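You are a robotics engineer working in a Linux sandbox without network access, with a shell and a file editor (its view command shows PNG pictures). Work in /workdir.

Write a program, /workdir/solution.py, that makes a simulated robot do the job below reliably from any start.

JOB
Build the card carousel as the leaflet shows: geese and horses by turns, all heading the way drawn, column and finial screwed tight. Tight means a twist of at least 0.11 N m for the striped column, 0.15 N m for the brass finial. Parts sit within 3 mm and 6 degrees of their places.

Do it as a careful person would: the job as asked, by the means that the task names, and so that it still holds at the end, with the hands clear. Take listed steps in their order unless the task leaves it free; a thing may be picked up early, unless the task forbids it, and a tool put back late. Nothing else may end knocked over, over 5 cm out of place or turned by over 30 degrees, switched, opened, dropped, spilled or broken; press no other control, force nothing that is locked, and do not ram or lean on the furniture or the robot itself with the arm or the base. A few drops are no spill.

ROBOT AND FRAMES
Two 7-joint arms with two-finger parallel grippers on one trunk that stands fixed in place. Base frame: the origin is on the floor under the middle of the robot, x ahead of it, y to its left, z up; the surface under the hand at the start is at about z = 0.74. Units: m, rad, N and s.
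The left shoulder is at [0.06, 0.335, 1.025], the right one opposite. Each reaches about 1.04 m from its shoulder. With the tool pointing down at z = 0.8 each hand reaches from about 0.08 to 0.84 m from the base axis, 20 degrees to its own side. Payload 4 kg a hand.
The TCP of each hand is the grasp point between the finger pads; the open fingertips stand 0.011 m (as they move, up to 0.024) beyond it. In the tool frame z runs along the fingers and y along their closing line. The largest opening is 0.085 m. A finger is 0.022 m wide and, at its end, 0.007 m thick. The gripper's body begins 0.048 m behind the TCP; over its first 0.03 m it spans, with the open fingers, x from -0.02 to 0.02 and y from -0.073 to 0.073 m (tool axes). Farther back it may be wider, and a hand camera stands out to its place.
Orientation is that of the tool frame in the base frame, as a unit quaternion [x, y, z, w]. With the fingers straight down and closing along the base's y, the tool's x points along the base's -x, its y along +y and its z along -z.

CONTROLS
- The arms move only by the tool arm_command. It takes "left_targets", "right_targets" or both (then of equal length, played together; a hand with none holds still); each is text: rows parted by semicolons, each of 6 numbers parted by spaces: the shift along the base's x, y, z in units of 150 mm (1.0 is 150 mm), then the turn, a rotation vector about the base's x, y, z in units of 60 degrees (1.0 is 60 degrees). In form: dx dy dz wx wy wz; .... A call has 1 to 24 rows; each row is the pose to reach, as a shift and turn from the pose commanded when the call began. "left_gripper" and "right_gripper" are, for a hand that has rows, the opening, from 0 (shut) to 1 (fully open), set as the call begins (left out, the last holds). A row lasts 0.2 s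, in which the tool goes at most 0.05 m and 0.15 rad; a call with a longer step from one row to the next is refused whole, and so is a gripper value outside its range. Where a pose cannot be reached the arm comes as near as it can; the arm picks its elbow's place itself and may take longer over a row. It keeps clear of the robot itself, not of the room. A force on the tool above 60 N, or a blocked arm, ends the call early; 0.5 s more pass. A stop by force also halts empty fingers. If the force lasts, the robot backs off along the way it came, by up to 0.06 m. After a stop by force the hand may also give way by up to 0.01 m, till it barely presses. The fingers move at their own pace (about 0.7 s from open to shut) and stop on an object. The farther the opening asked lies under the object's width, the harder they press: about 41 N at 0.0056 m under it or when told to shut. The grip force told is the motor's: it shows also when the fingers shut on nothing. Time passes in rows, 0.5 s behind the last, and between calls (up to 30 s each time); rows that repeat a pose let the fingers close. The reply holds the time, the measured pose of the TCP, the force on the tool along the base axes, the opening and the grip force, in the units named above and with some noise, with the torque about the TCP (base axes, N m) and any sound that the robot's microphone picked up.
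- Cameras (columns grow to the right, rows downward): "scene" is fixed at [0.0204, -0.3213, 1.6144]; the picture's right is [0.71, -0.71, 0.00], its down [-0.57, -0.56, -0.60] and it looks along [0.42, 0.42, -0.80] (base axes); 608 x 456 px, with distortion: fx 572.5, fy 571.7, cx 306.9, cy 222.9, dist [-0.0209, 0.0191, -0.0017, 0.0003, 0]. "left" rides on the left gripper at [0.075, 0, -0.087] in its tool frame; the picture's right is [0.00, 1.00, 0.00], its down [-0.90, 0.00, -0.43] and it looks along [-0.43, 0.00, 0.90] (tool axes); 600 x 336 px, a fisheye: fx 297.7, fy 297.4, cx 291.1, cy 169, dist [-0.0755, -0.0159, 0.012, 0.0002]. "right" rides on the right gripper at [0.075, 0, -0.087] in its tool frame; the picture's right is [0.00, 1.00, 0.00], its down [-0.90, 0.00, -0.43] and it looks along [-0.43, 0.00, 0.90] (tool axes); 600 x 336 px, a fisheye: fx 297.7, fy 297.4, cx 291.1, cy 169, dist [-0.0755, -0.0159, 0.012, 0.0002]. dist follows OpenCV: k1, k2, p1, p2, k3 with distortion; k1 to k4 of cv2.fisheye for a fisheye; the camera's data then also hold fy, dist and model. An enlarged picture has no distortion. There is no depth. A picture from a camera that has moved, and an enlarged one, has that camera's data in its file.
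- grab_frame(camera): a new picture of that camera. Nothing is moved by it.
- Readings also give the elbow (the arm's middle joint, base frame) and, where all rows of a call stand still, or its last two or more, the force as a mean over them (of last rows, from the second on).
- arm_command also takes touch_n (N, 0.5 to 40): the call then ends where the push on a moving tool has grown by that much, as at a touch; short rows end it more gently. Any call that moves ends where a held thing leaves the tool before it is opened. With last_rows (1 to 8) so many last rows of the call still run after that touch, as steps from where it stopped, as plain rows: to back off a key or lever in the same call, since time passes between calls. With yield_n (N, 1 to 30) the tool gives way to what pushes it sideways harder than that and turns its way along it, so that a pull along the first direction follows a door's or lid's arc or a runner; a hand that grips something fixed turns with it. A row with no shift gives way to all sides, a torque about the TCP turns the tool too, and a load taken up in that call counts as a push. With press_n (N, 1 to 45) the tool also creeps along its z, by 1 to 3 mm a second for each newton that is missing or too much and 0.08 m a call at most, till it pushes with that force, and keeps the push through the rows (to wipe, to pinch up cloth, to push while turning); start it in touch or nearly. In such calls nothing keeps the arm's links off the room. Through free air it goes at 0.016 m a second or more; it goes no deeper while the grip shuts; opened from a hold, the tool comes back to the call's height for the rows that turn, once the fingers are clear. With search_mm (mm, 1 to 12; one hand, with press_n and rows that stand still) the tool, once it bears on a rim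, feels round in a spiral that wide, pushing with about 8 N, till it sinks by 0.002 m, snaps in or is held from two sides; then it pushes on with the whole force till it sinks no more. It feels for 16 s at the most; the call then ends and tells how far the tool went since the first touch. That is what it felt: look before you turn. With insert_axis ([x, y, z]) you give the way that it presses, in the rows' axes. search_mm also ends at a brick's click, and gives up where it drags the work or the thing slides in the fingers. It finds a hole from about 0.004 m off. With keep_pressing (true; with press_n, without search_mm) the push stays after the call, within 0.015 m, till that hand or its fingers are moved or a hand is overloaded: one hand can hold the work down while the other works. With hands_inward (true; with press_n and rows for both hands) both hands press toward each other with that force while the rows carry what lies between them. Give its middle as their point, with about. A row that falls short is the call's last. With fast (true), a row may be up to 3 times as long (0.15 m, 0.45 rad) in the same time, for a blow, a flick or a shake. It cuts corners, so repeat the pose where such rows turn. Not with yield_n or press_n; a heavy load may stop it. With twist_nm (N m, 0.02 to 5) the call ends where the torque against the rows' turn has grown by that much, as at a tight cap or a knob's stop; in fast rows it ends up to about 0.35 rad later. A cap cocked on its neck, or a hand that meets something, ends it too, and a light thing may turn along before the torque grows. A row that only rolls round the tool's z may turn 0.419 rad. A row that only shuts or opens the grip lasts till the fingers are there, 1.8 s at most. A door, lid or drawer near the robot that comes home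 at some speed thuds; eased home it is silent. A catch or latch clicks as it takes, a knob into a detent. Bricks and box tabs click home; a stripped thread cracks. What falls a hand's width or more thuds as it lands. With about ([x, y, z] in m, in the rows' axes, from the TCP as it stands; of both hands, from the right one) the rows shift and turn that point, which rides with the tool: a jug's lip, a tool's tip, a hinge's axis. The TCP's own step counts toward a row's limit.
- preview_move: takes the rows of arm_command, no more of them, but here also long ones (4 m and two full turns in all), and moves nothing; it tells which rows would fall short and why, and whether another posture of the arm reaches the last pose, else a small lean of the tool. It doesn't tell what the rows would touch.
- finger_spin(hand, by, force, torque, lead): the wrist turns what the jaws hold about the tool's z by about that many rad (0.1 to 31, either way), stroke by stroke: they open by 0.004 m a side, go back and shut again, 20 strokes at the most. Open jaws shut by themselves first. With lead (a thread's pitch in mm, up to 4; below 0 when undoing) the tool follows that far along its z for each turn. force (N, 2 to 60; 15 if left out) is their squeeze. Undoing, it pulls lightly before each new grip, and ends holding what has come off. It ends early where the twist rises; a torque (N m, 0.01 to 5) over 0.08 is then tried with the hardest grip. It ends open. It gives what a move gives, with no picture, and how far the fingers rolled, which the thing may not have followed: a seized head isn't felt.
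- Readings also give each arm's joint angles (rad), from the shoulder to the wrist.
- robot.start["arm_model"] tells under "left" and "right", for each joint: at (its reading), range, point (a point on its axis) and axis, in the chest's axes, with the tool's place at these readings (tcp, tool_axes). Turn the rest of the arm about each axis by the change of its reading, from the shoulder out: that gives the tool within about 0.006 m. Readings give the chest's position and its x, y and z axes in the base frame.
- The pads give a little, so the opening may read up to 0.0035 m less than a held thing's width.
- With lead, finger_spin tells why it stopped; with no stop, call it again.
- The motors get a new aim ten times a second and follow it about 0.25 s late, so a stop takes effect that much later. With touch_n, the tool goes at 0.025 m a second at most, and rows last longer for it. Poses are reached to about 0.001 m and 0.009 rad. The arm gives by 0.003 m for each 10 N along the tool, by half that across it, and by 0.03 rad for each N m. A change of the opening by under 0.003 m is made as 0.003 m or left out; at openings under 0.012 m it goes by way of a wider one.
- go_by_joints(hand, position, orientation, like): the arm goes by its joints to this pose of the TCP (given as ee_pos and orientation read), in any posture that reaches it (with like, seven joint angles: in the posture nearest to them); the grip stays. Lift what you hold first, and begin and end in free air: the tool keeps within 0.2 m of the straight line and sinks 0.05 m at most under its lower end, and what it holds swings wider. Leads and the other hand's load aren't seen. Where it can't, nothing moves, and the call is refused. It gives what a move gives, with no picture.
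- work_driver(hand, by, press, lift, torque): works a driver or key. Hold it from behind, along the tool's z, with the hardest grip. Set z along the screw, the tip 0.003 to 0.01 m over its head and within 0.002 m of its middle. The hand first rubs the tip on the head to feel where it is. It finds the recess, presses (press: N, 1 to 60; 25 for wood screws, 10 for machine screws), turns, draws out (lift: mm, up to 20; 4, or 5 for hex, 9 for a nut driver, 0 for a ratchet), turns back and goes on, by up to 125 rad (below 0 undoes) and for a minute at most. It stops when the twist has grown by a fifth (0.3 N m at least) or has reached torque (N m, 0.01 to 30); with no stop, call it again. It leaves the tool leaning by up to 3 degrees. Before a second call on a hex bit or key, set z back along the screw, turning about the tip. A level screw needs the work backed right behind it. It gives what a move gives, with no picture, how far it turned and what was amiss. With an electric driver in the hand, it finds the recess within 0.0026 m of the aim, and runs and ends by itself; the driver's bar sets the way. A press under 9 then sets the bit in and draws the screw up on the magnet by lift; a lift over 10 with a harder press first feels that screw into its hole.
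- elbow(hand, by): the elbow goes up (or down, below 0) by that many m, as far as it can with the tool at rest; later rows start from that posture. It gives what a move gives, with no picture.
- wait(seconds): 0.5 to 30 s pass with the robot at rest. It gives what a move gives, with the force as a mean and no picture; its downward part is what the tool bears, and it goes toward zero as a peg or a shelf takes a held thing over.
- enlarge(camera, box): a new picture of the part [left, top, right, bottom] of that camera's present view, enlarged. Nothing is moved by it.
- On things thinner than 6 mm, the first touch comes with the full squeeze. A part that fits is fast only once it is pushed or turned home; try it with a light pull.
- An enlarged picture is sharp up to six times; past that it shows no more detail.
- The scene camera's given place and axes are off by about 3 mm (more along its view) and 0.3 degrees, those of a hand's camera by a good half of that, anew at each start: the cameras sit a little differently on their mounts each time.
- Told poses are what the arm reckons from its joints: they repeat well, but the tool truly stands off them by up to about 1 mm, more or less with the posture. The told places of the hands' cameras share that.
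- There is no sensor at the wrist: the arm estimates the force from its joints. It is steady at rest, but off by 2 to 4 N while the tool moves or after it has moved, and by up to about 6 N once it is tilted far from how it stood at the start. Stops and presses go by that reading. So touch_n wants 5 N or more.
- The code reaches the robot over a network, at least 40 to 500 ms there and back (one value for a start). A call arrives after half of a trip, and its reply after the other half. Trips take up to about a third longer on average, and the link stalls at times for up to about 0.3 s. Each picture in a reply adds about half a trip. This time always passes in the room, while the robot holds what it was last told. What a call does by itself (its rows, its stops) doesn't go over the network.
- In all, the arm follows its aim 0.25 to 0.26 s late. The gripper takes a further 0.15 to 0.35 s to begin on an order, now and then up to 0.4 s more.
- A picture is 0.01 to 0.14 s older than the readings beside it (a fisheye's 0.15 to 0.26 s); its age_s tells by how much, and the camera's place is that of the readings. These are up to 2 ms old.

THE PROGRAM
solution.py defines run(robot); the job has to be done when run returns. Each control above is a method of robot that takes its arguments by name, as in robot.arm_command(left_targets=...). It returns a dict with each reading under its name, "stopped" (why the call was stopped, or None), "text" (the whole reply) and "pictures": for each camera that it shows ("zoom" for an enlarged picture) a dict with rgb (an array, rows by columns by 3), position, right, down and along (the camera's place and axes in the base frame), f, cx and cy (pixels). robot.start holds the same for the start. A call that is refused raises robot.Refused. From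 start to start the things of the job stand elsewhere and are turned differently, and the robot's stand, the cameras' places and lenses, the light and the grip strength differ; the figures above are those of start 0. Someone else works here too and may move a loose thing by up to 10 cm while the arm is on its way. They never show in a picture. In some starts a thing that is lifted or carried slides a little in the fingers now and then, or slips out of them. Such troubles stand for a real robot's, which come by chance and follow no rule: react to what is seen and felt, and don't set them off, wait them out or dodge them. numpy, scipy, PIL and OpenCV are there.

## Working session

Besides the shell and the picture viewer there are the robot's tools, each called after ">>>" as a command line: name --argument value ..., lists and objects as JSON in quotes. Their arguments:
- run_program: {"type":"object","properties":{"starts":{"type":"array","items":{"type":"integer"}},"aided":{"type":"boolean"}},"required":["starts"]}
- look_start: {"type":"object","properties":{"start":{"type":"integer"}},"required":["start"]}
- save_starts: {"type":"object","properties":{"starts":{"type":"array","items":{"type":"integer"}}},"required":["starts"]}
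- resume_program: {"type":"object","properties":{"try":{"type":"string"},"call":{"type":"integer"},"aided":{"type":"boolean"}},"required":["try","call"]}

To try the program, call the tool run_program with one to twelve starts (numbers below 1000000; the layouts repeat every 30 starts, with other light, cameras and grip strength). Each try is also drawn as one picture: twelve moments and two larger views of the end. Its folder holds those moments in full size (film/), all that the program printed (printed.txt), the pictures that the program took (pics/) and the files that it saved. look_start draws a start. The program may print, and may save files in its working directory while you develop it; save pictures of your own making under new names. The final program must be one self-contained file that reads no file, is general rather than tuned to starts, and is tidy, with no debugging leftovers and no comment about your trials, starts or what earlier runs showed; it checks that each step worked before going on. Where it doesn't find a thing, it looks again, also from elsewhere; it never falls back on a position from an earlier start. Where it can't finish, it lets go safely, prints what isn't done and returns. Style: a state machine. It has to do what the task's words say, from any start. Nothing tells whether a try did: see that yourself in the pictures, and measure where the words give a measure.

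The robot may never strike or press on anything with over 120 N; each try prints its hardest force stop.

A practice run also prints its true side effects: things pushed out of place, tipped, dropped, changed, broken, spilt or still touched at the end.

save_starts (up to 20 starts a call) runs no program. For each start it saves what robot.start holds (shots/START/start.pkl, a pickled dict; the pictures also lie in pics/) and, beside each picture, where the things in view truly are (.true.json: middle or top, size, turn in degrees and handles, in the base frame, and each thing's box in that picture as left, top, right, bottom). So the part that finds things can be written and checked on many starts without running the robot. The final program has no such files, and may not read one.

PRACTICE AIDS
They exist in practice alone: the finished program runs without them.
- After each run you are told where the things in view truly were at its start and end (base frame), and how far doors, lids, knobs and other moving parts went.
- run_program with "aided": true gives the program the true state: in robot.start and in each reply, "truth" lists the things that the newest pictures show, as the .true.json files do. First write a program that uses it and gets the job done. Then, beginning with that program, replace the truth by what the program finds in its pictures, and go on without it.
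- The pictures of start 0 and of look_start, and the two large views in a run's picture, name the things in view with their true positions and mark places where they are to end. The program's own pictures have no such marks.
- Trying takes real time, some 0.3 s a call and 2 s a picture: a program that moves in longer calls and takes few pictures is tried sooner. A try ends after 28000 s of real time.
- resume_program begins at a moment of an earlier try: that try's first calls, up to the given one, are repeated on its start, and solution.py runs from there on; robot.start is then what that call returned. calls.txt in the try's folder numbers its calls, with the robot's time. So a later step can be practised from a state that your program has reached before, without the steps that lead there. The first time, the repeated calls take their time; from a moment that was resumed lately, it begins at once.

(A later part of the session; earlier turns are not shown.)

```bash
cd /workdir && cat src/25_kinds.py src/35_room.py
```

```text
# ---------------------------------------------------------------- the kinds of parts

class Prism:
    """A solid along z: a rectangle with these half sides, widened all round by the radius."""

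    def __init__(self, low, high, radius=0.0, half=(0, 0), x=0.0):
        self.low, self.high, self.radius, self.half, self.x = low, high, radius, np.array(half), x

    def distance(self, points):
        """How far points lie outside it."""
        x, y, z = points.T
        x, y = np.maximum(np.abs(x - self.x) - self.half[0], 0), np.maximum(np.abs(y) - self.half[1], 0)
        beside = np.maximum(np.sqrt(x * x + y * y) - self.radius, 0)
        beyond = np.maximum(np.maximum(self.low - z, z - self.high), 0)
        return np.sqrt(beside * beside + beyond * beyond)

    def surface(self, spacing=12 * MM):
        corners = np.array([(1, 1, 0), (-1, 1, 0), (-1, -1, 0), (1, -1, 0), (1, 1, 0)]) * np.append(self.half, 0)
        rim = (ring(0, self.radius, max(8, int(6 * self.radius / spacing))) if self.radius
               else np.concatenate([corners[1:], polygon(corners, spacing)[:, 0]]))
        levels = np.linspace(self.low, self.high, int((self.high - self.low) / (1.5 * spacing)) + 2)
        return np.concatenate([rim + [self.x, 0, z] for z in levels])


def ring(z, radius, count):
    return circle(z, radius, count)[:, 0]


def rings(count, *levels):
    """Points on circles about z, each given in millimetres as its height and radius."""
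    return np.concatenate([ring(z * MM, radius * MM, count) for z, radius in levels])


def on_axis(*heights):
    return np.outer(heights, EZ) * MM


def fingertip_reach(opening):
    """How far the fingertips stand beyond the TCP; they swing out on a link as they shut."""
    return np.sqrt(57.5 ** 2 - (opening / MM / 2 - 5.5) ** 2) * MM - 33 * MM


@dataclass
class Grip:
    """A way to hold a part."""
    tool: Pose      # in the part's frame
    width: float
    opening: float  # of the fingers before they shut, and after they let go
    dislike: float = 0.0


def grips(width, lowest, inset, tilts, yaws=range(0, 360, 15), x=0.0):
    """Grips on a thing this wide with no finger lower than lowest.

    The tool's axis meets the upright through x at inset behind the fingertips. The first tilt is liked best.
    """
    choices, opening = [], width + (14 * MM if width < 10 * MM else 12 * MM)
    for tilt in np.array(tilts) * DEG:
        z = lowest + inset * np.cos(tilt) + FINGER_WIDTH / 2 * abs(np.sin(tilt))
        back = Pose((inset - fingertip_reach(width)) * EZ)
        choices += [Grip(Pose([x, 0, z], tool_axes(yaw * DEG, tilt)) @ back, width, opening,
                         0.7 * abs(tilt - tilts[0] * DEG)) for yaw in yaws]
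    return choices


def leaning_grips(width, lowest):
    """Grips on a round part that stands too close to something for an upright hand."""
    return [replace(grip, dislike=1.0) for grip in grips(width, lowest, 3 * MM, (-25, 25), range(0, 360, 30))]


LAID = Pose(R=turn(90 * DEG * EY))  # a round part on its side, with its top towards x
ROUND_ROLLS = [(1.5 * abs(roll), roll) for roll in degrees(-30, 31, 10)]
FACES, EDGES = [(0.0, -90 * DEG), (0.0, 90 * DEG)], [(0.0, 0.0), (0.0, np.pi)]
ON_ITS_SIDE, ON_A_FACE = ((90, 0),), ((90, -90), (90, 90))  # ways to lie, as lean and roll in degrees
ON_AN_EDGE, PROPPED_UP = ((77, 0), (77, 180), (109, 180)), ((2, 0), (15, 0), (28, 0), (41, 0))


def lying_grips(width, along, depth, rolls=ROUND_ROLLS, spare=12 * MM, dislike=0.0):
    """Grips on a part that lies on its side: upright ones, and such that can stand it up.

    The fingers reach below its axis by the depth, and come down with this much to spare between them.
    rolls are their turns about that axis, each with its dislike.
    """
    return [Grip(LAID.inverse() @ grip.tool.turned(roll * EX, np.zeros(3)), width, width + spare,
                 dislike + 0.3 * grip.dislike + cost)
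            for yaw, tilts in ((0, (-45, -55, -35, -20, 0, 15, 30)), (180, (0, -30, -15, 20)))
            for grip in grips(width, -depth, 0.7 * depth, tilts, (yaw,), along) for cost, roll in rolls]


def edge_grips(width, along, dislike=0.0):
    """Grips on the edges of a flat part that lies on either face; the deeper, the better."""
    return [grip for depth in millimetres(3, 2.2, 1.5, 0.8)
            for grip in lying_grips(width, along, depth, FACES, 8 * MM, dislike + 0.3 - 100 * depth)]


@dataclass(eq=False)
class Kind:
    """What is known of a part before it is seen."""
    name: str
    shape: Callable
    patches: list                       # its colours, as it stands
    solids: list                        # its bulk
    seat: float                         # the height of its foot in the carousel
    rests: tuple = (MAT_Z,)             # heights at which its foot may be found
    period: float = 0.0                 # the turn after which it looks alike; 0 if it is round
    falls: tuple = (PROPPED_UP,)        # the sorts of ways in which it may come to lie
    grips: list = field(default_factory=list)
    lying_grips: list = field(default_factory=list)
    lying_patches: dict = field(default_factory=dict)  # its colours for each such sort, if they differ
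    socket: Callable = None             # the shape of what it is put on or in, with the origin at the mouth
    mouth: float = 0.0                  # the height of that mouth
    foot: Callable = None               # for a slim part, the shape of the end that goes in
    beyond_foot: Callable = None
    twist: float = 0.0                  # the least twist that counts as tight, in N m
    run_down: float = 0.0               # how far it is turned briskly down its thread
    home: float = 0.0                   # and how far in all, at the least
    signs: int = 0                      # how many signs of tightness it takes

    def __post_init__(self):
        self.surface = np.concatenate([solid.surface() for solid in self.solids])
        self.thread = THREAD_LENGTH if self.twist else 0.0
        self.height = self.surface[:, 2].max()
        self.middle = self.height / 2 * EZ
        self.size = np.linalg.norm(self.surface - self.middle, axis=1).max()
        self.radius = np.linalg.norm(self.surface[:, :2], axis=1).max()

    def standing(self, step):
        """The ways in which it may stand over the origin, by steps of turn."""
        return [Pose(z * EZ).spun(yaw) for z in self.rests for yaw in np.arange(0, self.period or step, step)]

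    def fallen(self, step, floors, ways=None):
        """The poses in which it may lie on these floors, in the given ways or any, with its middle over the origin."""
        tipped = [Pose(R=turn(lean * DEG * EY)) @ Pose(-self.middle).spun(roll * DEG)
                  for lean, roll in ways or sum(self.falls, ())]
        return [Pose((z - pose.point(self.surface)[:, 2].min()) * EZ).spun(yaw) @ pose
                for pose in tipped for z in floors for yaw in np.arange(0, 2 * np.pi, step)]

    def guesses(self, spotted):
        """How it may be placed where it was spotted, each with its leeway about its middle; the likeliest first."""
        middle, sector, spin = spotted.point(self.middle), 60 * DEG, 32 if self.period else 0
        yaws = sector * np.array([0, 3, 1, -1, 2, -2] if self.period > sector else [0])
        standing = [(Pose(at_height(middle, z)).spun(spotted.yaw + yaw), leeway(10, 10, 0, (0, 0, spin)))
                    for z in sorted(self.rests, key=lambda z: abs(z - spotted.p[2])) for yaw in yaws]
        if spotted.lean < 45 * DEG:
            tipped = [(spotted, leeway(10, 10, 12, (20, 20, spin)))]
            upright = tipped + standing if spotted.p[2] > max(self.rests) + 3 * MM else standing + tipped
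        elif self.foot:
            return [(spotted @ Pose(R=turn(flip * EZ)), leeway(8, 12, 8, (25, 12, 35))) for flip in (0, np.pi)]
        else:
            upright = [(spotted, leeway(6, 10, 0.17 * self.height / MM, (12, 12, 0)))] + standing
        lying = self.fallen(sector, (MAT_Z,)) if self.lying_grips and not self.foot else []
        return upright + [(pose.shifted(at_height(middle, 0)), leeway(8, 10, 10, (32, 25, 0))) for pose in lying]

    def second_guesses(self, pose):
        """For a fallen slim part of which only the pole has been fitted: rolled any way, and with either end first."""
        poses = [pose, pose.turned(np.pi * pose.R[:, 0], pose.point(self.middle))]
        return [(guess, leeway(3, 3, 10, (4, 4, 180))) for guess in poses if self.foot and pose.lean > 20 * DEG]


def figure(name, body, colour, points):
    own = [Patch(colour, points, 0.7), Patch("gold yellow", on_axis(24, 32, 68, 80, 94), 0.6),
           Patch("white pink", in_plane((-12, 68), (-14, 80), (14, 86)), wanted=False)]
    in_holder = [Patch("wood", millimetres((12, 6, 10), (-12, 6, 10), (12, -6, 10), (-12, -6, 10))),
                 Patch("white pink wood", rings(8, (30, 30)), 0.8, wanted=False)]
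    face_up = [Patch(colour, in_plane((-3, 5), (3, 5)), 0.4),
               Patch("gold", in_plane((-11, 21), (11, 21), (-11, 90), (11, 90), (0, 110)), wanted=False)]
    beside_pole = millimetres(*[(0, y, z) for y in (-12, 12) for z in (8, 82, 96)])
    edge_up = [Patch(f"{colour} gold yellow", on_axis(*heights), 0.8) for heights in ((4, 12, 22, 32), (76, 86, 96))]
    edge_up += [Patch(f"{colour} gold", points, wanted=False) for points in (beside_pole, on_axis(-10, 112))]
    solids = [Prism(0, TAB_LENGTH + FIGURE_HEIGHT, half=millimetres(3.5, 1.5)),
              Prism(27 * MM, 74 * MM, half=millimetres(23, 1.5))]
    return Kind(
        name, joined(lower_pole_shape, upper_pole_shape, card(body)), own + in_holder, solids, DECK_TOP - TAB_LENGTH,
        rests=(HOLDER_TOP - TAB_LENGTH,), period=2 * np.pi, falls=(ON_A_FACE, ON_AN_EDGE),
        grips=grips(FIGURE_THICKNESS, 76 * MM, 17 * MM, (30, 20, 25, 35), (0, 180)),
        lying_grips=(edge_grips(7 * MM, 88 * MM) + edge_grips(22 * MM, 12 * MM, 0.3)
                     + lying_grips(FIGURE_THICKNESS, 88 * MM, 12 * MM, EDGES, 14 * MM)
                     + lying_grips(FIGURE_THICKNESS, 50 * MM, 4 * MM, EDGES, 14 * MM, dislike=0.5)),
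        lying_patches={ON_A_FACE: own + face_up, ON_AN_EDGE: own[:1] + edge_up},
        socket=raised(slot_shape, -TAB_LENGTH), mouth=DECK_TOP, foot=tab_shape, beyond_foot=beyond_tab)


BASE = Kind(
    "base", base_shape,
    [Patch("mint", np.concatenate([rings(16, (20, 70)), rings(4, (20, 35))])),
     Patch("mint", rings(16, (20, 83)), wanted=False), Patch("gold yellow", on_axis(35, 45, 55), 0.6)],
    [Prism(0, BASE_HEIGHT, BASE_RADIUS), Prism(BASE_HEIGHT, BASE_HEIGHT + SPINDLE_LENGTH, SHAFT_RADIUS)], MAT_Z)

WASHER = Kind(
    "washer", washer_shape,
    [Patch("blue", rings(8, (4, 11))), Patch("blue", rings(8, (4, 22)), wanted=False)],
    [Prism(0, WASHER_HEIGHT, WASHER_RADIUS)], BASE_TOP, rests=(MAT_Z + 8 * MM, MAT_Z),
    grips=grips(2 * WASHER_RADIUS, 0.3 * MM, 0, (0,)), socket=shaft_shape, mouth=SPINDLE_TOP)

DECK = Kind(
    "deck", deck_shape,
    [Patch("yellow", np.concatenate([rings(16, (10, 64)), rings(6, (10, 32))])),
     Patch("yellow", rings(16, (10, 78)), wanted=False)],
    [Prism(0, DECK_HEIGHT, DECK_RADIUS), Prism(DECK_HEIGHT, DECK_HEIGHT + DECK_HUB_HEIGHT, DECK_HUB_RADIUS)],
    BASE_TOP + WASHER_HEIGHT, period=60 * DEG,
    grips=grips(2 * DECK_HUB_RADIUS, DECK_HEIGHT + 2 * MM, 6 * MM, (0, -10, -20)),
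    socket=shaft_shape, mouth=SPINDLE_TOP)

COLUMN = Kind(
    "column", column_shape,
    [Patch("red pink white", rings(4, (5, 8), (26, 8), (51, 8), (76, 8))),
     Patch("red", rings(5, (11, 7), (41, 7), (71, 7)), 0.3), Patch("gold", on_axis(92, 99, 106, 113, 120, 127), 0.6),
     Patch("red pink", np.concatenate([rings(4, (21, 32), (61, 32)), on_axis(-14, 99, 107)]), wanted=False)],
    [Prism(0, COLUMN_HEIGHT, COLUMN_RADIUS), Prism(COLUMN_HEIGHT, COLUMN_HEIGHT + ROD_LENGTH, SHAFT_RADIUS)],
    COLUMN_TOP - COLUMN_HEIGHT, falls=(ON_ITS_SIDE,),
    grips=grips(2 * COLUMN_RADIUS, COLUMN_HEIGHT - 11 * MM, 0, (0,)) + leaning_grips(2 * COLUMN_RADIUS, 52 * MM),
    lying_grips=(lying_grips(2 * COLUMN_RADIUS, 58 * MM, 13 * MM)
                 + lying_grips(2 * COLUMN_RADIUS, 58 * MM, 9 * MM, dislike=0.3)
                 + lying_grips(2 * SHAFT_RADIUS, COLUMN_HEIGHT + 27 * MM, 11 * MM, dislike=0.8)
                 + lying_grips(2 * SHAFT_RADIUS, COLUMN_HEIGHT + 27 * MM, 5 * MM, spare=6 * MM, dislike=1.1)
                 + lying_grips(2 * COLUMN_RADIUS, 50 * MM, 5 * MM, spare=6 * MM, dislike=1.0)
                 + lying_grips(2 * COLUMN_RADIUS, 25 * MM, 5 * MM, spare=6 * MM, dislike=1.2)),
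    socket=shaft_shape, mouth=SPINDLE_TOP, twist=0.11, run_down=1068 * DEG, home=1086 * DEG, signs=6)

GOOSE = figure("goose", GOOSE_BODY, "white", in_plane((-15, 46), (-8, 41), (5, 43), (8, 50), (11.5, 62), (12, 70)))
HORSE = figure("horse", HORSE_BODY, "pink", in_plane((-10, 50), (-2, 46), (7, 49), (11, 60), (17, 63), (-15, 36)))

CANOPY = Kind(
    "canopy", canopy_shape,
    [Patch("red pink white", np.concatenate([rings(16, (9, 72)), rings(7, (23, 40))])),
     Patch("red", rings(19, (14, 60)), 0.4), Patch("red", rings(19, (6, 86)), wanted=False),
     Patch("yellow", rings(4, (48, 8)), 0.6)],
    [Prism(0, 12 * MM, CANOPY_RADIUS), Prism(12 * MM, 22 * MM, 62 * MM), Prism(22 * MM, 32 * MM, 40 * MM),
     Prism(32 * MM, CANOPY_HEIGHT, CANOPY_HUB_RADIUS)],
    CANOPY_TOP - CANOPY_HEIGHT,
    grips=grips(2 * CANOPY_HUB_RADIUS, CANOPY_HEIGHT - CANOPY_HUB_HEIGHT + 1 * MM, 6 * MM, (0, -10, -20)),
    socket=raised(shaft_shape, CANOPY_SKIRT), mouth=ROD_TOP - CANOPY_SKIRT)

FINIAL = Kind(
    "finial", finial_shape,
    [Patch("gold yellow", np.concatenate([rings(6, (7, 7)), rings(3, (21, 4))])), Patch("gold", rings(6, (9, 6)), 0.5),
     Patch("yellow wood", rings(10, (7, 21)), wanted=False)],
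    [Prism(0, FINIAL_WAIST, FINIAL_RADIUS), Prism(FINIAL_WAIST, FINIAL_HEIGHT, FINIAL_TOP_RADIUS)],
    CANOPY_TOP, falls=(ON_ITS_SIDE,),
    grips=grips(2 * FINIAL_RADIUS, 2 * MM, 0, (0,)) + leaning_grips(2 * FINIAL_RADIUS, 1 * MM),
    lying_grips=lying_grips(2 * FINIAL_RADIUS, 13 * MM, 9 * MM),
    socket=shaft_shape, mouth=ROD_TOP, twist=0.15, run_down=1125 * DEG, home=1175 * DEG, signs=3)

FLAG_PATCHES = [Patch("blue", in_plane((6, 29.5), (6, 34.5), (12, 32)), 0.5),
                Patch("wood", on_axis(18, 26, 34, 42, 50), 0.6)]
FLAG = Kind(
    "flag", flag_shape,
    FLAG_PATCHES + [Patch("wood", rings(6, (11, 8))), Patch("wood blue", rings(8, (11, 26)), 0.8, wanted=False)],
    [Prism(0, FLAG_LENGTH, FLAG_RADIUS), Prism(24 * MM, 40 * MM, half=millimetres(12, 1), x=14 * MM)],
    FINIAL_TOP - FLAG_DEPTH, period=2 * np.pi, falls=(ON_A_FACE,),
    grips=grips(2 * FLAG_RADIUS, 36 * MM, 12 * MM, (20, 10, 30), (0, 180)),
    lying_grips=edge_grips(2 * FLAG_RADIUS, 45 * MM) + edge_grips(2 * FLAG_RADIUS, 9 * MM, 0.3),
    lying_patches={ON_A_FACE: FLAG_PATCHES + [Patch("wood", on_axis(4, 11), 0.5),
                                              Patch("blue", in_plane((-7, 30), (14, 19), (14, 42)), wanted=False)]},
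< truncated 4 characters >socket=socket_shape, mouth=FINIAL_TOP, foot=flag_foot_shape, beyond_foot=beyond_flag_foot)

FIGURES = (GOOSE, HORSE)
STEPS = [WASHER, DECK, COLUMN] + 3 * [GOOSE] + 3 * [HORSE] + [CANOPY, FINIAL, FLAG]


# ---------------------------------------------------------------- the room

def on_sheet(*places):
    """Points of the leaflet, from millimetres to the right of its middle and up from its foot."""
    return np.array([(up * np.sin(LEAFLET_LEAN), -right, up * np.cos(LEAFLET_LEAN)) for right, up in places]) * MM


def sectors(first):
    """Points in every other sector of the striped disc that the leaflet shows."""
    return on_sheet(*[(127 + 24 * np.cos(a), 50 + 24 * np.sin(a)) for a in degrees(first, 360, 60)])


def mat_border(margin):
    """Points along the mat's long sides and along its ends, outside it by the margin."""
    x, y = MAT_HALF + margin
    return (np.concatenate([line((s * x, -y, 0), (s * x, y, 0), 10)[:, 0] for s in (-1, 1)]),
            np.concatenate([line((-x, s * y, 0), (x, s * y, 0), 6)[:, 0] for s in (-1, 1)]))


MAT_PATCHES = ([Patch("green", points, 0.9) for points in mat_border(-6 * MM)]
               + [Patch("green", points, wanted=False) for points in mat_border(6 * MM)])
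LEAFLET_PATCHES = [Patch("red", sectors(15), 0.8), Patch("white wood", sectors(45), 0.8),
                   Patch("red pink", on_sheet((-24, 59), (51, 152)), 0.6),
                   Patch("yellow green", on_sheet((-24, 30), (-151, 115), (-50, 115), (51, 115)), 0.7),
                   Patch("white wood", on_sheet(*[(right, up) for right in (-195, -108, 30, 190) for up in (16, 90)]))]
LEAFLET = Prism(0, LEAFLET_LENGTH, half=(30 * MM, LEAFLET_HALF_WIDTH), x=30 * MM)
SHEET = Pose(R=turn(LEAFLET_LEAN * EY))
HOLDER = Prism(0, 13 * MM, 11 * MM)
BESIDE_THE_MAT = [(Pose(side * (MAT_HALF[1] + 0.37) * EY), Prism(0, 0.12, half=(0.4, 0.3))) for side in (-1, 1)]
FAR = 50 * MM
LOW_FLOORS = ((MAT_Z + TABLE_Z) / 2, MAT_Z + 8 * MM)  # under a part that has fallen, flat or propped
HIGH_FLOORS = {BASE: BASE_TOP, DECK: DECK_TOP + 2 * MM, CANOPY: CANOPY_TOP - 26 * MM}  # the same on the carousel


@dataclass(eq=False)
class Part:
    kind: Kind
    pose: Pose = None      # None while it has not been seen
    mounted: bool = False  # put into its seat
    turned: float = 0.0    # down its thread
    tight: bool = False
    checked: bool = False  # seen to sit in its seat

    @property
    def middle(self):
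        return self.pose.point(self.kind.middle)

    @property
    def top(self):
        return self.pose.point(self.kind.surface)[:, 2].max()

    @property
    def lying(self):
        return self.pose.lean > 45 * DEG


@dataclass
class Load:
    """A part in a hand."""
    hand: Hand
    part: Part
    grip: Grip
    source: Pose       # where it was taken from
    goal: Pose = None  # where it is being put

    @property
    def taken_lying(self):
        return self.source.lean > 45 * DEG

    @property
    def edge_on(self):
        """Whether the hand's camera lies in the plane of a flat part."""
        return abs(self.grip.tool.R[1, 1]) > 0.7

    def pose(self, tool=None):
        """Where the part is, or would be with the tool at this pose."""
        return (tool or self.hand.pose) @ self.grip.tool.inverse()

    def place_at(self, pose, tool=None):
        """Notes that the part is at this pose."""
        self.grip = replace(self.grip, tool=pose.inverse() @ (tool or self.hand.pose))


class Room:
    """Where everything is thought to be."""

    def __init__(self):
        self.parts = [Part(BASE, mounted=True, checked=True)] + [Part(kind) for kind in STEPS]
        self.mat = self.leaflet = None
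        self.carousel = Pose()  # on its axis at z = 0, turned as the deck is
        self.holders = []
        self.load = None
        self.leads = []      # further poses at which the survey may have seen the sought part
        self.left_at = None  # where that part has left the hand
        self.blanks = []     # points at which it was not found
        self.bumps = []      # poses that a hand could not get down to

    def mounted(self, *kinds):
        return [part for part in self.parts if part.mounted and (part.kind in kinds or not kinds)]

    def loose(self, kind):
        return [part for part in self.parts if part.kind is kind and not part.mounted]

    def to_do(self):
        """The kinds of the parts that are not yet in their places, in the leaflet's order."""
        return [part.kind for part in self.parts if not part.checked]

    def load_of(self, hand):
        return self.load if self.load and self.load.hand is hand else None

    def add_to_carousel(self, part, pose):
        part.pose, part.mounted = pose, True
        if part.kind is DECK:
            self.carousel = Pose(self.carousel.p, pose.R)

    def move_carousel(self, pose):
        for part in self.mounted():
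            part.pose = pose @ self.carousel.inverse() @ (part.pose or Pose(part.kind.seat * EZ))
        self.carousel = pose

    def on_mat(self, points, margin=0.0):
        return (np.abs(self.mat.inverse().point(points)[..., :2]) < MAT_HALF + margin).all(-1)

    def over_floor(self, points):
        """The least height of the points above mat and table."""
        return (points[..., 2] - np.where(self.on_mat(points, 4 * MM), MAT_Z, TABLE_Z)).min()

    def gap(self, points, without=()):
        """The least distance of the points from everything that stands on the table, up to FAR."""
        if self.mat is None:
            return FAR
        points = points[points[:, 2] < TABLE_Z + LEAFLET_LENGTH + FAR]
        low, high = points.min(0, initial=np.inf) - FAR, points.max(0, initial=-np.inf) + FAR
        solids = [(self.leaflet @ SHEET, LEAFLET)] + [(self.mat @ pose, solid) for pose, solid in BESIDE_THE_MAT]
        solids += [(holder, HOLDER) for holder in self.holders if HOLDER_TOP > low[2]]
        for part in self.standing_about():
            if part not in without and (np.maximum(low - part.middle, part.middle - high) < part.kind.size).all():
                solids += [(part.pose, solid) for solid in part.kind.solids]
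        return min(solid.distance((points - pose.p) @ pose.R).min(initial=FAR) for pose, solid in solids)

    def standing_about(self):
        """The parts that have been seen and are not in a hand."""
        return [part for part in self.parts if part.pose and not (self.load and self.load.part is part)]

    def read(self, survey, sought):
        """Takes from a survey where the mat, the leaflet, the carousel and the loose parts are.

        The larger parts are placed first. The sought part, if there is one, may also have fallen.
        """
        if self.mat is None:
            self.read_furniture(survey)
        self.read_carousel(survey)
        loose = [part for part in self.parts if not part.mounted and not (self.load and self.load.part is part)]
        for part in loose:
            part.pose = None
        for kind in sorted({part.kind for part in loose}, key=lambda kind: (-kind.size, kind.name)):
            lying = kind.fallen(8 * DEG, LOW_FLOORS[:1]) if kind is COLUMN else []
            spotted = self.spot(survey, kind, kind.patches, kind.standing(10 * DEG) + lying, self.on_table)
            for part in loose:
                if part.kind is kind and part is not sought and spotted:
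                    part.pose = spotted.pop(0)[1]
            if sought in loose and sought.kind is kind:
                self.leads = self.leads_for(survey, kind, spotted)
                sought.pose = self.leads.pop(0) if self.leads else None
        if not self.holders:
            self.holders = [Pose(at_height(part.pose.p, MAT_Z)) for part in self.parts
                            if part.pose and part.kind in (WASHER, GOOSE, HORSE, FLAG)]

    def spot(self, survey, kind, patches, attitudes, region):
        """Where a loose part may be, as (merit, pose), best first; a place that a bulky part takes up counts less."""
        bulky = [(part.pose, solid) for part in self.standing_about() if not part.kind.foot
                 for solid in part.kind.solids]

        def vacancy(pose):
            points = pose.point(kind.surface)
            taken = np.any([solid.distance((points - at.p) @ at.R) < MM for at, solid in bulky], axis=0)
            return max(1 - 3 * taken.mean(), 0.1)

        found = survey.search(patches, attitudes, region, 30) if attitudes else []
        return sorted([(merit * vacancy(pose), pose) for merit, pose in found if merit > 0.03], key=lambda f: -f[0])

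    def leads_for(self, survey, kind, standing):
        """The poses at which to look for the sought part, the likeliest first."""
        def weighed(merit, pose):
            middle = pose.point(kind.middle)
            off = level_distance(middle, self.left_at.point(kind.middle)) if self.left_at else 0.0
            tried = sum(np.linalg.norm(middle - blank) < 15 * MM for blank in self.blanks)
            return merit * (0.15 + np.exp(-(off / 0.13) ** 2)) * 0.4 ** tried, pose

        def best(found, count):
            return sorted([weighed(*lead) for lead in found], key=lambda lead: -lead[0])[:count]

        high_floors = [HIGH_FLOORS[part.kind] for part in self.mounted(*HIGH_FLOORS)]
        fallen = [lead for floors, region in ((LOW_FLOORS, self.on_table), (high_floors, self.on_carousel))
                  for ways in kind.falls
                  for lead in self.spot(survey, kind, kind.lying_patches.get(ways, kind.patches),
                                        kind.fallen((4 if kind.foot else 10) * DEG, floors, ways), region)]
        found = best(standing, 3) + [(merit * (1.0 if self.left_at else 0.25), pose) for merit, pose in best(fallen, 4)]
        leads = [pose for _, pose in sorted(found, key=lambda lead: -lead[0])]
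        seated = self.left_at and self.on_carousel(self.left_at.p) and self.left_at.p[2] < kind.mouth
        return [self.left_at] + leads if seated else leads

    def read_furniture(self, survey):
        (mat_merit, mat), = survey.search(MAT_PATCHES, [Pose(MAT_Z * EZ).spun(a) for a in degrees(-12, 13, 1)])
        (merit, leaflet), = survey.search(LEAFLET_PATCHES, [Pose(TABLE_Z * EZ).spun(a) for a in degrees(-20, 21, 1)])
        if min(mat_merit, merit) < 0.05:
            raise Trouble("the mat or the leaflet is not in sight")
        self.mat, self.leaflet = mat, leaflet

    def fit_leaflet_behind(self, part):
        """Puts the leaflet back as far as a well measured part seems to reach into it."""
        x, y, _ = (self.leaflet @ SHEET).inverse().point(part.pose.point(part.kind.surface)).T
        depth = x[np.abs(y) < LEAFLET_HALF_WIDTH - 20 * MM].max(initial=0.0)
        self.leaflet = self.leaflet @ Pose(min(depth / np.cos(LEAFLET_LEAN), 8 * MM) * EX)

    def read_carousel(self, survey):
        widest = self.widest()
        (merit, axis), = survey.search(widest.patches, [Pose(widest.seat * EZ)], lambda p: self.on_mat(p, -20 * MM))
        if merit < 0.05:
            raise Trouble("the carousel is not in sight")
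        pose = Pose(at_height(axis.p, 0), self.carousel.R)
        if widest is DECK and self.riders():
            patches = [Patch(patch.colours, (self.carousel.inverse() @ part.pose).point(patch.points), patch.share)
                       for part in self.mounted(*FIGURES) for patch in part.kind.patches[:2]]
            (_, spun), = survey.search(patches, [Pose(R=pose.R).spun(a) for a in degrees(0, 360, 6)],
                                       lambda p: np.linalg.norm(p - pose.p, axis=-1) < 5 * MM)
            pose = Pose(pose.p, spun.R)
        self.move_carousel(pose)

    def on_table(self, points):
        """How well a loose part may be at these points: on or near the mat, and before the leaflet."""
        on_plan, on_mat = self.leaflet.inverse().point(points), self.mat.inverse().point(points)
        return (((on_plan[..., 0] < 0) | (np.abs(on_plan[..., 1]) > LEAFLET_HALF_WIDTH))
                * self.on_mat(points, np.array([0.2, 0.06])) * np.where(on_mat[..., 0] > -MAT_HALF[0] - 0.02, 1.0, 0.3))

    def on_carousel(self, points):
        return np.linalg.norm((points - self.carousel.p)[..., :2], axis=-1) < BASE_RADIUS + 20 * MM

    def widest(self):
        """The kind of the uppermost disc of the carousel."""
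        return self.mounted(BASE, DECK, CANOPY)[-1].kind

    def carousel_shape(self):
        """The outlines of what is seen of the carousel from above, in the frame of its uppermost disc."""
        widest, last = self.widest(), [part.kind for part in self.mounted() if part.kind not in FIGURES][-1]
        shapes = [raised(disc_shape if kind is DECK else kind.shape, kind.seat - widest.seat)
                  for kind in dict.fromkeys([widest, last])]
        if widest is DECK:
            taken = self.riders()
            shapes += [moved(lower_pole_shape if k in taken else slot_shape, seat) for k, seat in enumerate(SEATS)]
        return joined(*shapes)

    def riders(self):
        """The kinds of the mounted figures, by the numbers of their seats."""
        return {round(bearing(self.carousel.inverse().point(part.pose.p)) / DECK.period) % len(SEATS): part.kind
                for part in self.mounted(*FIGURES)}

    def seats(self, kind):
        """The places in the carousel for the next part of this kind, each with a cost."""
        if kind not in FIGURES:
            on_axis_at = Pose(at_height(self.carousel.p, kind.seat))
            return [(0.5 * abs(a) if kind is FLAG else 0.0, on_axis_at.spun(self.mat.yaw - np.pi / 2 + a))
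                    for a in degrees(-180, 180, 15)]
        taken = self.riders()
        return [(0.0, self.carousel.shifted(DECK.seat * EZ) @ seat) for k, seat in enumerate(SEATS)
                if k not in taken and all((other is kind) == ((k - j) % 2 == 0) for j, other in taken.items())]

    def places(self, kind, any_slot):
        """The seats for a part; a figure may, if so told, first be stood in any free slot and either way round."""
        slots = [(1.0, self.carousel.shifted(DECK.seat * EZ) @ seat.spun(flip)) for k, seat in enumerate(SEATS)
                 for flip in (0, np.pi) if kind in FIGURES and any_slot and k not in self.riders()]
        return self.seats(kind) + slots

    def is_seat(self, kind, pose):
        return any(level_distance(pose.p, seat.p) < 5 * MM and turn_between(pose, seat) < 10 * DEG
                   for _, seat in self.seats(kind))

    def free_spots(self, part, room):
        """Points on the mat with this much room round them, the nearest to the carousel first."""
        around = np.concatenate([on_axis(5), ring(5 * MM, room - 20 * MM, 16), rings(12, (80, 55), (125, 55))])
        spots = sorted(self.mat.point(grid(30 * MM, 0.12 * EX, 0.33 * EY)),
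                       key=lambda spot: level_distance(spot, self.carousel.p))
        return [spot for spot in spots if self.gap(spot + around, [part]) > 20 * MM]
```

```bash
cd /workdir && cat src/00_head.py src/20_shapes.py
```

```text
"""Builds the card carousel of the leaflet, with two arms and their hand cameras.

The program is a state machine that takes each part of the leaflet through the states PICK, MOUNT,
SCREW and CHECK. Parts are spotted by their colours in wide pictures and measured by their outlines
in enlarged ones. A state that does not work out raises Trouble, which leads to RECOVER.

Lengths are in metres and angles in radians, in the robot's base frame.
"""
from collections import Counter, deque
from dataclasses import dataclass, field, replace
from enum import Enum, auto
from functools import lru_cache, partial
from heapq import heapify, heappop, heappush
from typing import Callable

import cv2
import numpy as np
from scipy.ndimage import gaussian_filter1d
from scipy.optimize import least_squares
from scipy.spatial.transform import Rotation

MM = 0.001
DEG = np.pi / 180
EX, EY, EZ = np.eye(3)

# The workplace.
TABLE_Z, MAT_Z = 0.740, 0.749
MAT_HALF = np.array([165, 390]) * MM
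LEAFLET_HALF_WIDTH, LEAFLET_LENGTH, LEAFLET_LEAN = 210 * MM, 305 * MM, 30 * DEG
HOLDER_TOP = MAT_Z + 11 * MM

# The kit.
BASE_RADIUS, BASE_HEIGHT, BASE_BEVEL = 76 * MM, 20 * MM, 2 * MM
SHAFT_RADIUS, TIP_RADIUS, SHAFT_BEVEL, SPINDLE_LENGTH, BORE_RADIUS = 4 * MM, 3 * MM, 2 * MM, 43 * MM, 4.5 * MM
WASHER_RADIUS, WASHER_HEIGHT = 16 * MM, 4 * MM
DECK_RADIUS, DECK_HEIGHT, DECK_HUB_RADIUS, DECK_HUB_HEIGHT = 70 * MM, 10 * MM, 15 * MM, 16 * MM
SLOT_CIRCLE, SLOT_LENGTH, SLOT_WIDTH = 52 * MM, 14.6 * MM, 3.3 * MM
COLUMN_RADIUS, COLUMN_HEIGHT, ROD_LENGTH = 15 * MM, 78 * MM, 53 * MM
CANOPY_RADIUS, CANOPY_RIM, CANOPY_HEIGHT = 77.8 * MM, 8 * MM, 48 * MM
CANOPY_HUB_RADIUS, CANOPY_HUB_HEIGHT, CANOPY_SKIRT = 12 * MM, 14 * MM, 5.5 * MM
FINIAL_RADIUS, FINIAL_WAIST, FINIAL_HEIGHT = 12 * MM, 14 * MM, 27 * MM
FINIAL_TOP_RADIUS, FINIAL_BORE = 7 * MM, 2.75 * MM
FIGURE_HEIGHT, FIGURE_THICKNESS, TAB_LENGTH = 91.5 * MM, 3 * MM, 9.6 * MM
FLAG_RADIUS, FLAG_LENGTH = 2.5 * MM, 57 * MM

# Heights in the finished carousel.
BASE_TOP = MAT_Z + BASE_HEIGHT
SPINDLE_TOP = BASE_TOP + SPINDLE_LENGTH
DECK_TOP = BASE_TOP + WASHER_HEIGHT + DECK_HEIGHT
COLUMN_TOP = DECK_TOP + DECK_HUB_HEIGHT + 0.5 * MM + COLUMN_HEIGHT
ROD_TOP = COLUMN_TOP + ROD_LENGTH
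CANOPY_TOP = ROD_TOP - 10.5 * MM
FINIAL_TOP = CANOPY_TOP + FINIAL_HEIGHT
FLAG_DEPTH = 13 * MM
THREAD_LENGTH = 3.5 * MM
UPRIGHT = 2 * DEG  # the greatest lean of a figure that is left as it is

# The robot.
SHOULDER = {"left": np.array([0.06, 0.335, 1.025]), "right": np.array([0.06, -0.335, 1.025])}
UPPER_ARM, FOREARM, WRIST_TO_TCP = 0.4207, 0.3144, 0.3095
FULL_OPENING, FINGER_WIDTH = 85 * MM, 22 * MM
EASY_POSTURE = np.array([-0.65, 0.2, 0.0, 1.6, 0.0, 1.35, 0.8])  # the joints of either arm at rest, elbow up


class Trouble(Exception):
    """A step did not work out."""


# ---------------------------------------------------------------- geometry

def unit(v):
    return np.asarray(v, float) / np.linalg.norm(v, axis=-1, keepdims=True)


def dot(a, b):
    return (a * b).sum(-1)


def heading(angle):
    """The level unit vector at this angle from the base's x."""
    return np.array([np.cos(angle), np.sin(angle), 0.0])


def bearing(v):
    return np.arctan2(v[1], v[0])


def wrap(angle, period=2 * np.pi):
    return (angle + period / 2) % period - period / 2


def angle_about(axis, a, b):
    """The angle from a to b, both square to the axis."""
    return np.arctan2(dot(np.cross(a, b), axis), dot(a, b))


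def at_height(point, z):
    return np.array([point[0], point[1], z])


def level_distance(a, b):
    return np.hypot(a[0] - b[0], a[1] - b[1])


def turn(vector):
    """The rotation matrix of a rotation vector."""
    return cv2.Rodrigues(np.asarray(vector, float))[0]


def turn_vector(matrix):
    return Rotation.from_matrix(matrix).as_rotvec()


def turn_onto(a, b):
    """The least rotation that takes direction a to direction b."""
    axis = np.cross(unit(a), unit(b))
    sine = np.linalg.norm(axis)
    return turn(axis / max(sine, 1e-12) * np.arctan2(sine, unit(a) @ unit(b)))


def turns(vectors):
    return Rotation.from_rotvec(vectors).as_matrix()


def turn_between(a, b):
    return np.arccos(np.clip(((a.R * b.R).sum((-1, -2)) - 1) / 2, -1, 1))


def tool_axes(yaw, tilt=0.0):
    """Fingers down, camera towards the robot; leant by tilt to the camera's side, then yawed."""
    return turn(yaw * EZ) @ turn(-tilt * EY) @ np.diag([-1.0, 1.0, -1.0])


def millimetres(*values):
    return np.array(values, float) * MM


def degrees(start, stop, step):
    return np.arange(start, stop, step) * DEG


class Pose:
    """A rigid frame: its origin p and the matrix R whose columns are its axes."""

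    def __init__(self, p=(0, 0, 0), R=np.eye(3)):
        self.p, self.R = np.array(p, float), np.array(R, float)

    @staticmethod
    def stack(poses):
        """Many poses as one, so that they can be multiplied from the right at once."""
        return Pose([pose.p for pose in poses], [pose.R for pose in poses])

    def __getitem__(self, index):
        return Pose(self.p[index], self.R[index])

    def __matmul__(self, other):
        return Pose(self.p + self.R @ other.p, self.R @ other.R)

    def point(self, local):
        return self.p + np.asarray(local, float) @ self.R.T

    def inverse(self):
        back = np.linalg.inv(self.R)
        return Pose(-back @ self.p, back)

    def shifted(self, by):
        return Pose(self.p + by, self.R)

    def turned(self, vector, pivot):
        rotation = turn(vector)
        return Pose(pivot + rotation @ (self.p - pivot), rotation @ self.R)

    def nudged(self, six):
        """Shifted and turned a little in its own axes."""
        return self @ Pose(six[:3], turn(six[3:]))

    def spun(self, angle):
        """Turned about the upright through its origin."""
        return self.turned(angle * EZ, self.p)

    def erect(self):
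        """Turned the least way that makes z point up."""
        return Pose(self.p, turn_onto(self.R[:, 2], EZ) @ self.R)

    @property
    def lean(self):
        return np.arccos(np.clip(self.R[2, 2], -1, 1))

    @property
    def yaw(self):
        return bearing(self.R[:, 1]) - np.pi / 2


CAMERA = Pose([0.075, 0.0, -0.0877], turn(-25.47 * DEG * EY) @ turn(90 * DEG * EZ))  # in the tool's axes


# ---------------------------------------------------------------- the parts' shapes
# A part's origin is the middle of its foot, and its z points up as it is mounted.

def base_shape(eye):
    return circle(BASE_HEIGHT - BASE_BEVEL, BASE_RADIUS, 120)


def shaft_shape(eye):
    """The tip of the spindle or of the column's rod, with the origin at its end."""
    return np.concatenate([circle(0, TIP_RADIUS, 20), circle(-SHAFT_BEVEL, SHAFT_RADIUS, 20),
                           flanks(eye, SHAFT_RADIUS, -10 * MM, -SHAFT_BEVEL, 8)])


def washer_shape(eye):
    return np.concatenate([circle(WASHER_HEIGHT, WASHER_RADIUS, 40), circle(WASHER_HEIGHT, BORE_RADIUS, 16)])


def slot_shape(eye):
    """A slot in the deck, in the frame of the figure that stands in it."""
    corners = np.array([(1, 1), (-1, 1), (-1, -1), (1, -1), (1, 1)]) * [SLOT_LENGTH / 2, SLOT_WIDTH / 2]
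    return polygon(np.column_stack([corners, np.full(5, TAB_LENGTH)]), 2 * MM)


# The figures' seats in the deck's frame: they head anticlockwise, as seen from above.
SEATS = [Pose(SLOT_CIRCLE * heading(angle) + (DECK_HEIGHT - TAB_LENGTH) * EZ).spun(angle + np.pi / 2)
         for angle in degrees(0, 360, 60)]


def disc_shape(eye):
    """The deck without its slots."""
    hub_top = DECK_HEIGHT + DECK_HUB_HEIGHT
    return np.concatenate([circle(DECK_HEIGHT, DECK_RADIUS, 70), circle(hub_top, DECK_HUB_RADIUS, 24)])


deck_shape = joined(disc_shape, *[moved(slot_shape, seat) for seat in SEATS])


def column_shape(eye):
    tip = COLUMN_HEIGHT + ROD_LENGTH
    hidden = np.clip(-COLUMN_RADIUS * steepness(eye, COLUMN_HEIGHT), 0, 40 * MM)
    return np.concatenate([rim(eye, 0, COLUMN_RADIUS, 12, -1), flanks(eye, COLUMN_RADIUS, 0, COLUMN_HEIGHT, 16),
                           rim(eye, COLUMN_HEIGHT, COLUMN_RADIUS, 12), rim(eye, tip, TIP_RADIUS, 6),
                           flanks(eye, SHAFT_RADIUS, COLUMN_HEIGHT + hidden + 2 * MM, tip - SHAFT_BEVEL, 10)])


def canopy_shape(eye):
    return np.concatenate([circle(CANOPY_RIM, CANOPY_RADIUS, 70), circle(CANOPY_HEIGHT, CANOPY_HUB_RADIUS, 24),
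                           circle(CANOPY_HEIGHT, BORE_RADIUS, 12)])


def socket_shape(eye):
    """The finial's top with the hole for the flag, with the origin in the hole's mouth."""
    return np.concatenate([circle(0, FINIAL_TOP_RADIUS, 20), circle(0, FINIAL_BORE, 16)])


def finial_shape(eye):
    top_seen, narrowing = steepness(eye, FINIAL_HEIGHT) > 0.3, FINIAL_RADIUS - FINIAL_TOP_RADIUS
    return np.concatenate([rim(eye, 0, FINIAL_RADIUS, 14, -1), flanks(eye, FINIAL_RADIUS, 0, FINIAL_WAIST, 6),
                           flanks(eye, FINIAL_RADIUS, FINIAL_WAIST, FINIAL_HEIGHT, 6, narrowing),
                           rim(eye, FINIAL_HEIGHT, FINIAL_TOP_RADIUS, 10),
                           circle(FINIAL_HEIGHT, FINIAL_BORE, 12)[:12 * top_seen]])


def in_plane(*corners):
    """Points in the plane of a flat part, from millimetres along its x and z."""
    return np.array([(x, 0, z) for x, z in corners]) * MM


def card(corners, thickness=3.2 * MM, spacing=2.5 * MM):
    """The shape of a flat piece; its edge runs anticlockwise through the corners, seen from -y."""
    edge = polygon(corners, spacing)

    def shape(eye):
        edge_seen = dot(np.cross(edge[:, 1], -EY), eye - edge[:, 0]) > 0
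        return np.concatenate([placed(edge[edge_seen | (eye[1] / face > 1)], Pose(face * EY))
                               for face in (-thickness / 2, thickness / 2)])
    return shape


LOWER_POLE = in_plane((11, 9.6), (11, 14.1), (3.5, 14.1), (3.5, 37))
lower_pole_shape = joined(card(LOWER_POLE, spacing=1.5 * MM), card(LOWER_POLE[::-1] * [-1, 1, 1], spacing=1.5 * MM))
upper_pole_shape = card(in_plane((3.5, 59), (3.5, 101.1), (-3.5, 101.1), (-3.5, 59)))
GOOSE_BODY = in_plane((-22.9, 58.1), (-19.6, 49.1), (-18.7, 45.1), (-16.3, 41.4), (-10.4, 38.2), (-2.2, 36.9),
                      (5, 38.3), (10.9, 42), (13.3, 46.5), (12.1, 51.2), (15, 58.5), (14.5, 65.2), (17.1, 66.7),
                      (22.9, 67.5), (16, 72.2), (13.4, 73.4), (9, 72), (7.9, 68.8), (8.9, 59.5), (7, 55), (3.6, 56.4),
                      (-3.1, 57.3), (-10.4, 56.2), (-16.3, 53), (-22.9, 58.1))
HORSE_BODY = in_plane((-20.6, 42.1), (-16.5, 47.6), (-13.8, 44.1), (-20.7, 29.3), (-18.4, 27.3), (-13.3, 35.6),
                      (-10.9, 42.9), (-1.9, 41), (8.1, 43.2), (13.9, 40.2), (13.1, 31.8), (15.2, 30.4), (16.7, 31.7),
                      (17.9, 42.2), (12.1, 45.5), (12.9, 48.7), (12.4, 51.8), (15.3, 60.1), (20.7, 57.9), (23.5, 61.2),
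                      (21.6, 64), (13.4, 69), (10, 74.2), (9, 67.4), (7.5, 64.7), (4.7, 56.4), (-2.1, 57.1), (-9, 56.5),
                      (-14.4, 54), (-17.3, 54), (-23.2, 44.3), (-20.6, 42.1))


def tab_shape(eye):
    """The foot of a figure, seen edge on."""
    side = np.sign(eye[0])
    tip = millimetres((5.5, -1.5, 2.5), (5.5, -0.6, 0), (5.5, 0.6, 0), (5.5, 1.5, 2.5)) * [side, 1, 1]
    tip[[0, 3], 0] = 7 * MM * side
    sides = [line(millimetres(11 * side, y, 9.6), millimetres(11 * side, y, 14.1), 5) for y in (-1.6, 1.6)]
    return np.concatenate([polygon(tip, 0.4 * MM)] + sides)


def beyond_tab(eye):
    """Where the sides of a figure seen edge on would run on, past its tab."""
    x = 5.5 * np.sign(eye[0])
    return np.concatenate([line(millimetres(x, y, -1), millimetres(x, y, -5), 5) for y in (-1.5, 1.5)])


def flag_shape(eye):
    pennant = card(in_plane((2.5, 23.9), (25.5, 31.9), (2.5, 39.9)), 1.2 * MM, 2 * MM)
    return np.concatenate([flanks(eye, FLAG_RADIUS, 13 * MM, FLAG_LENGTH - 2 * MM, 14), pennant(eye),
                           facing_arc(eye, FLAG_LENGTH - MM, FLAG_RADIUS, 8, far=eye[2] > FLAG_LENGTH)])


def flag_foot_shape(eye):
    return np.concatenate([flanks(eye, FLAG_RADIUS, 2 * MM, 20 * MM, 10), facing_arc(eye, 1.5 * MM, FLAG_RADIUS, 12)])


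def beyond_flag_foot(eye):
    return flanks(eye, FLAG_RADIUS, -6 * MM, -2 * MM, 5)
```

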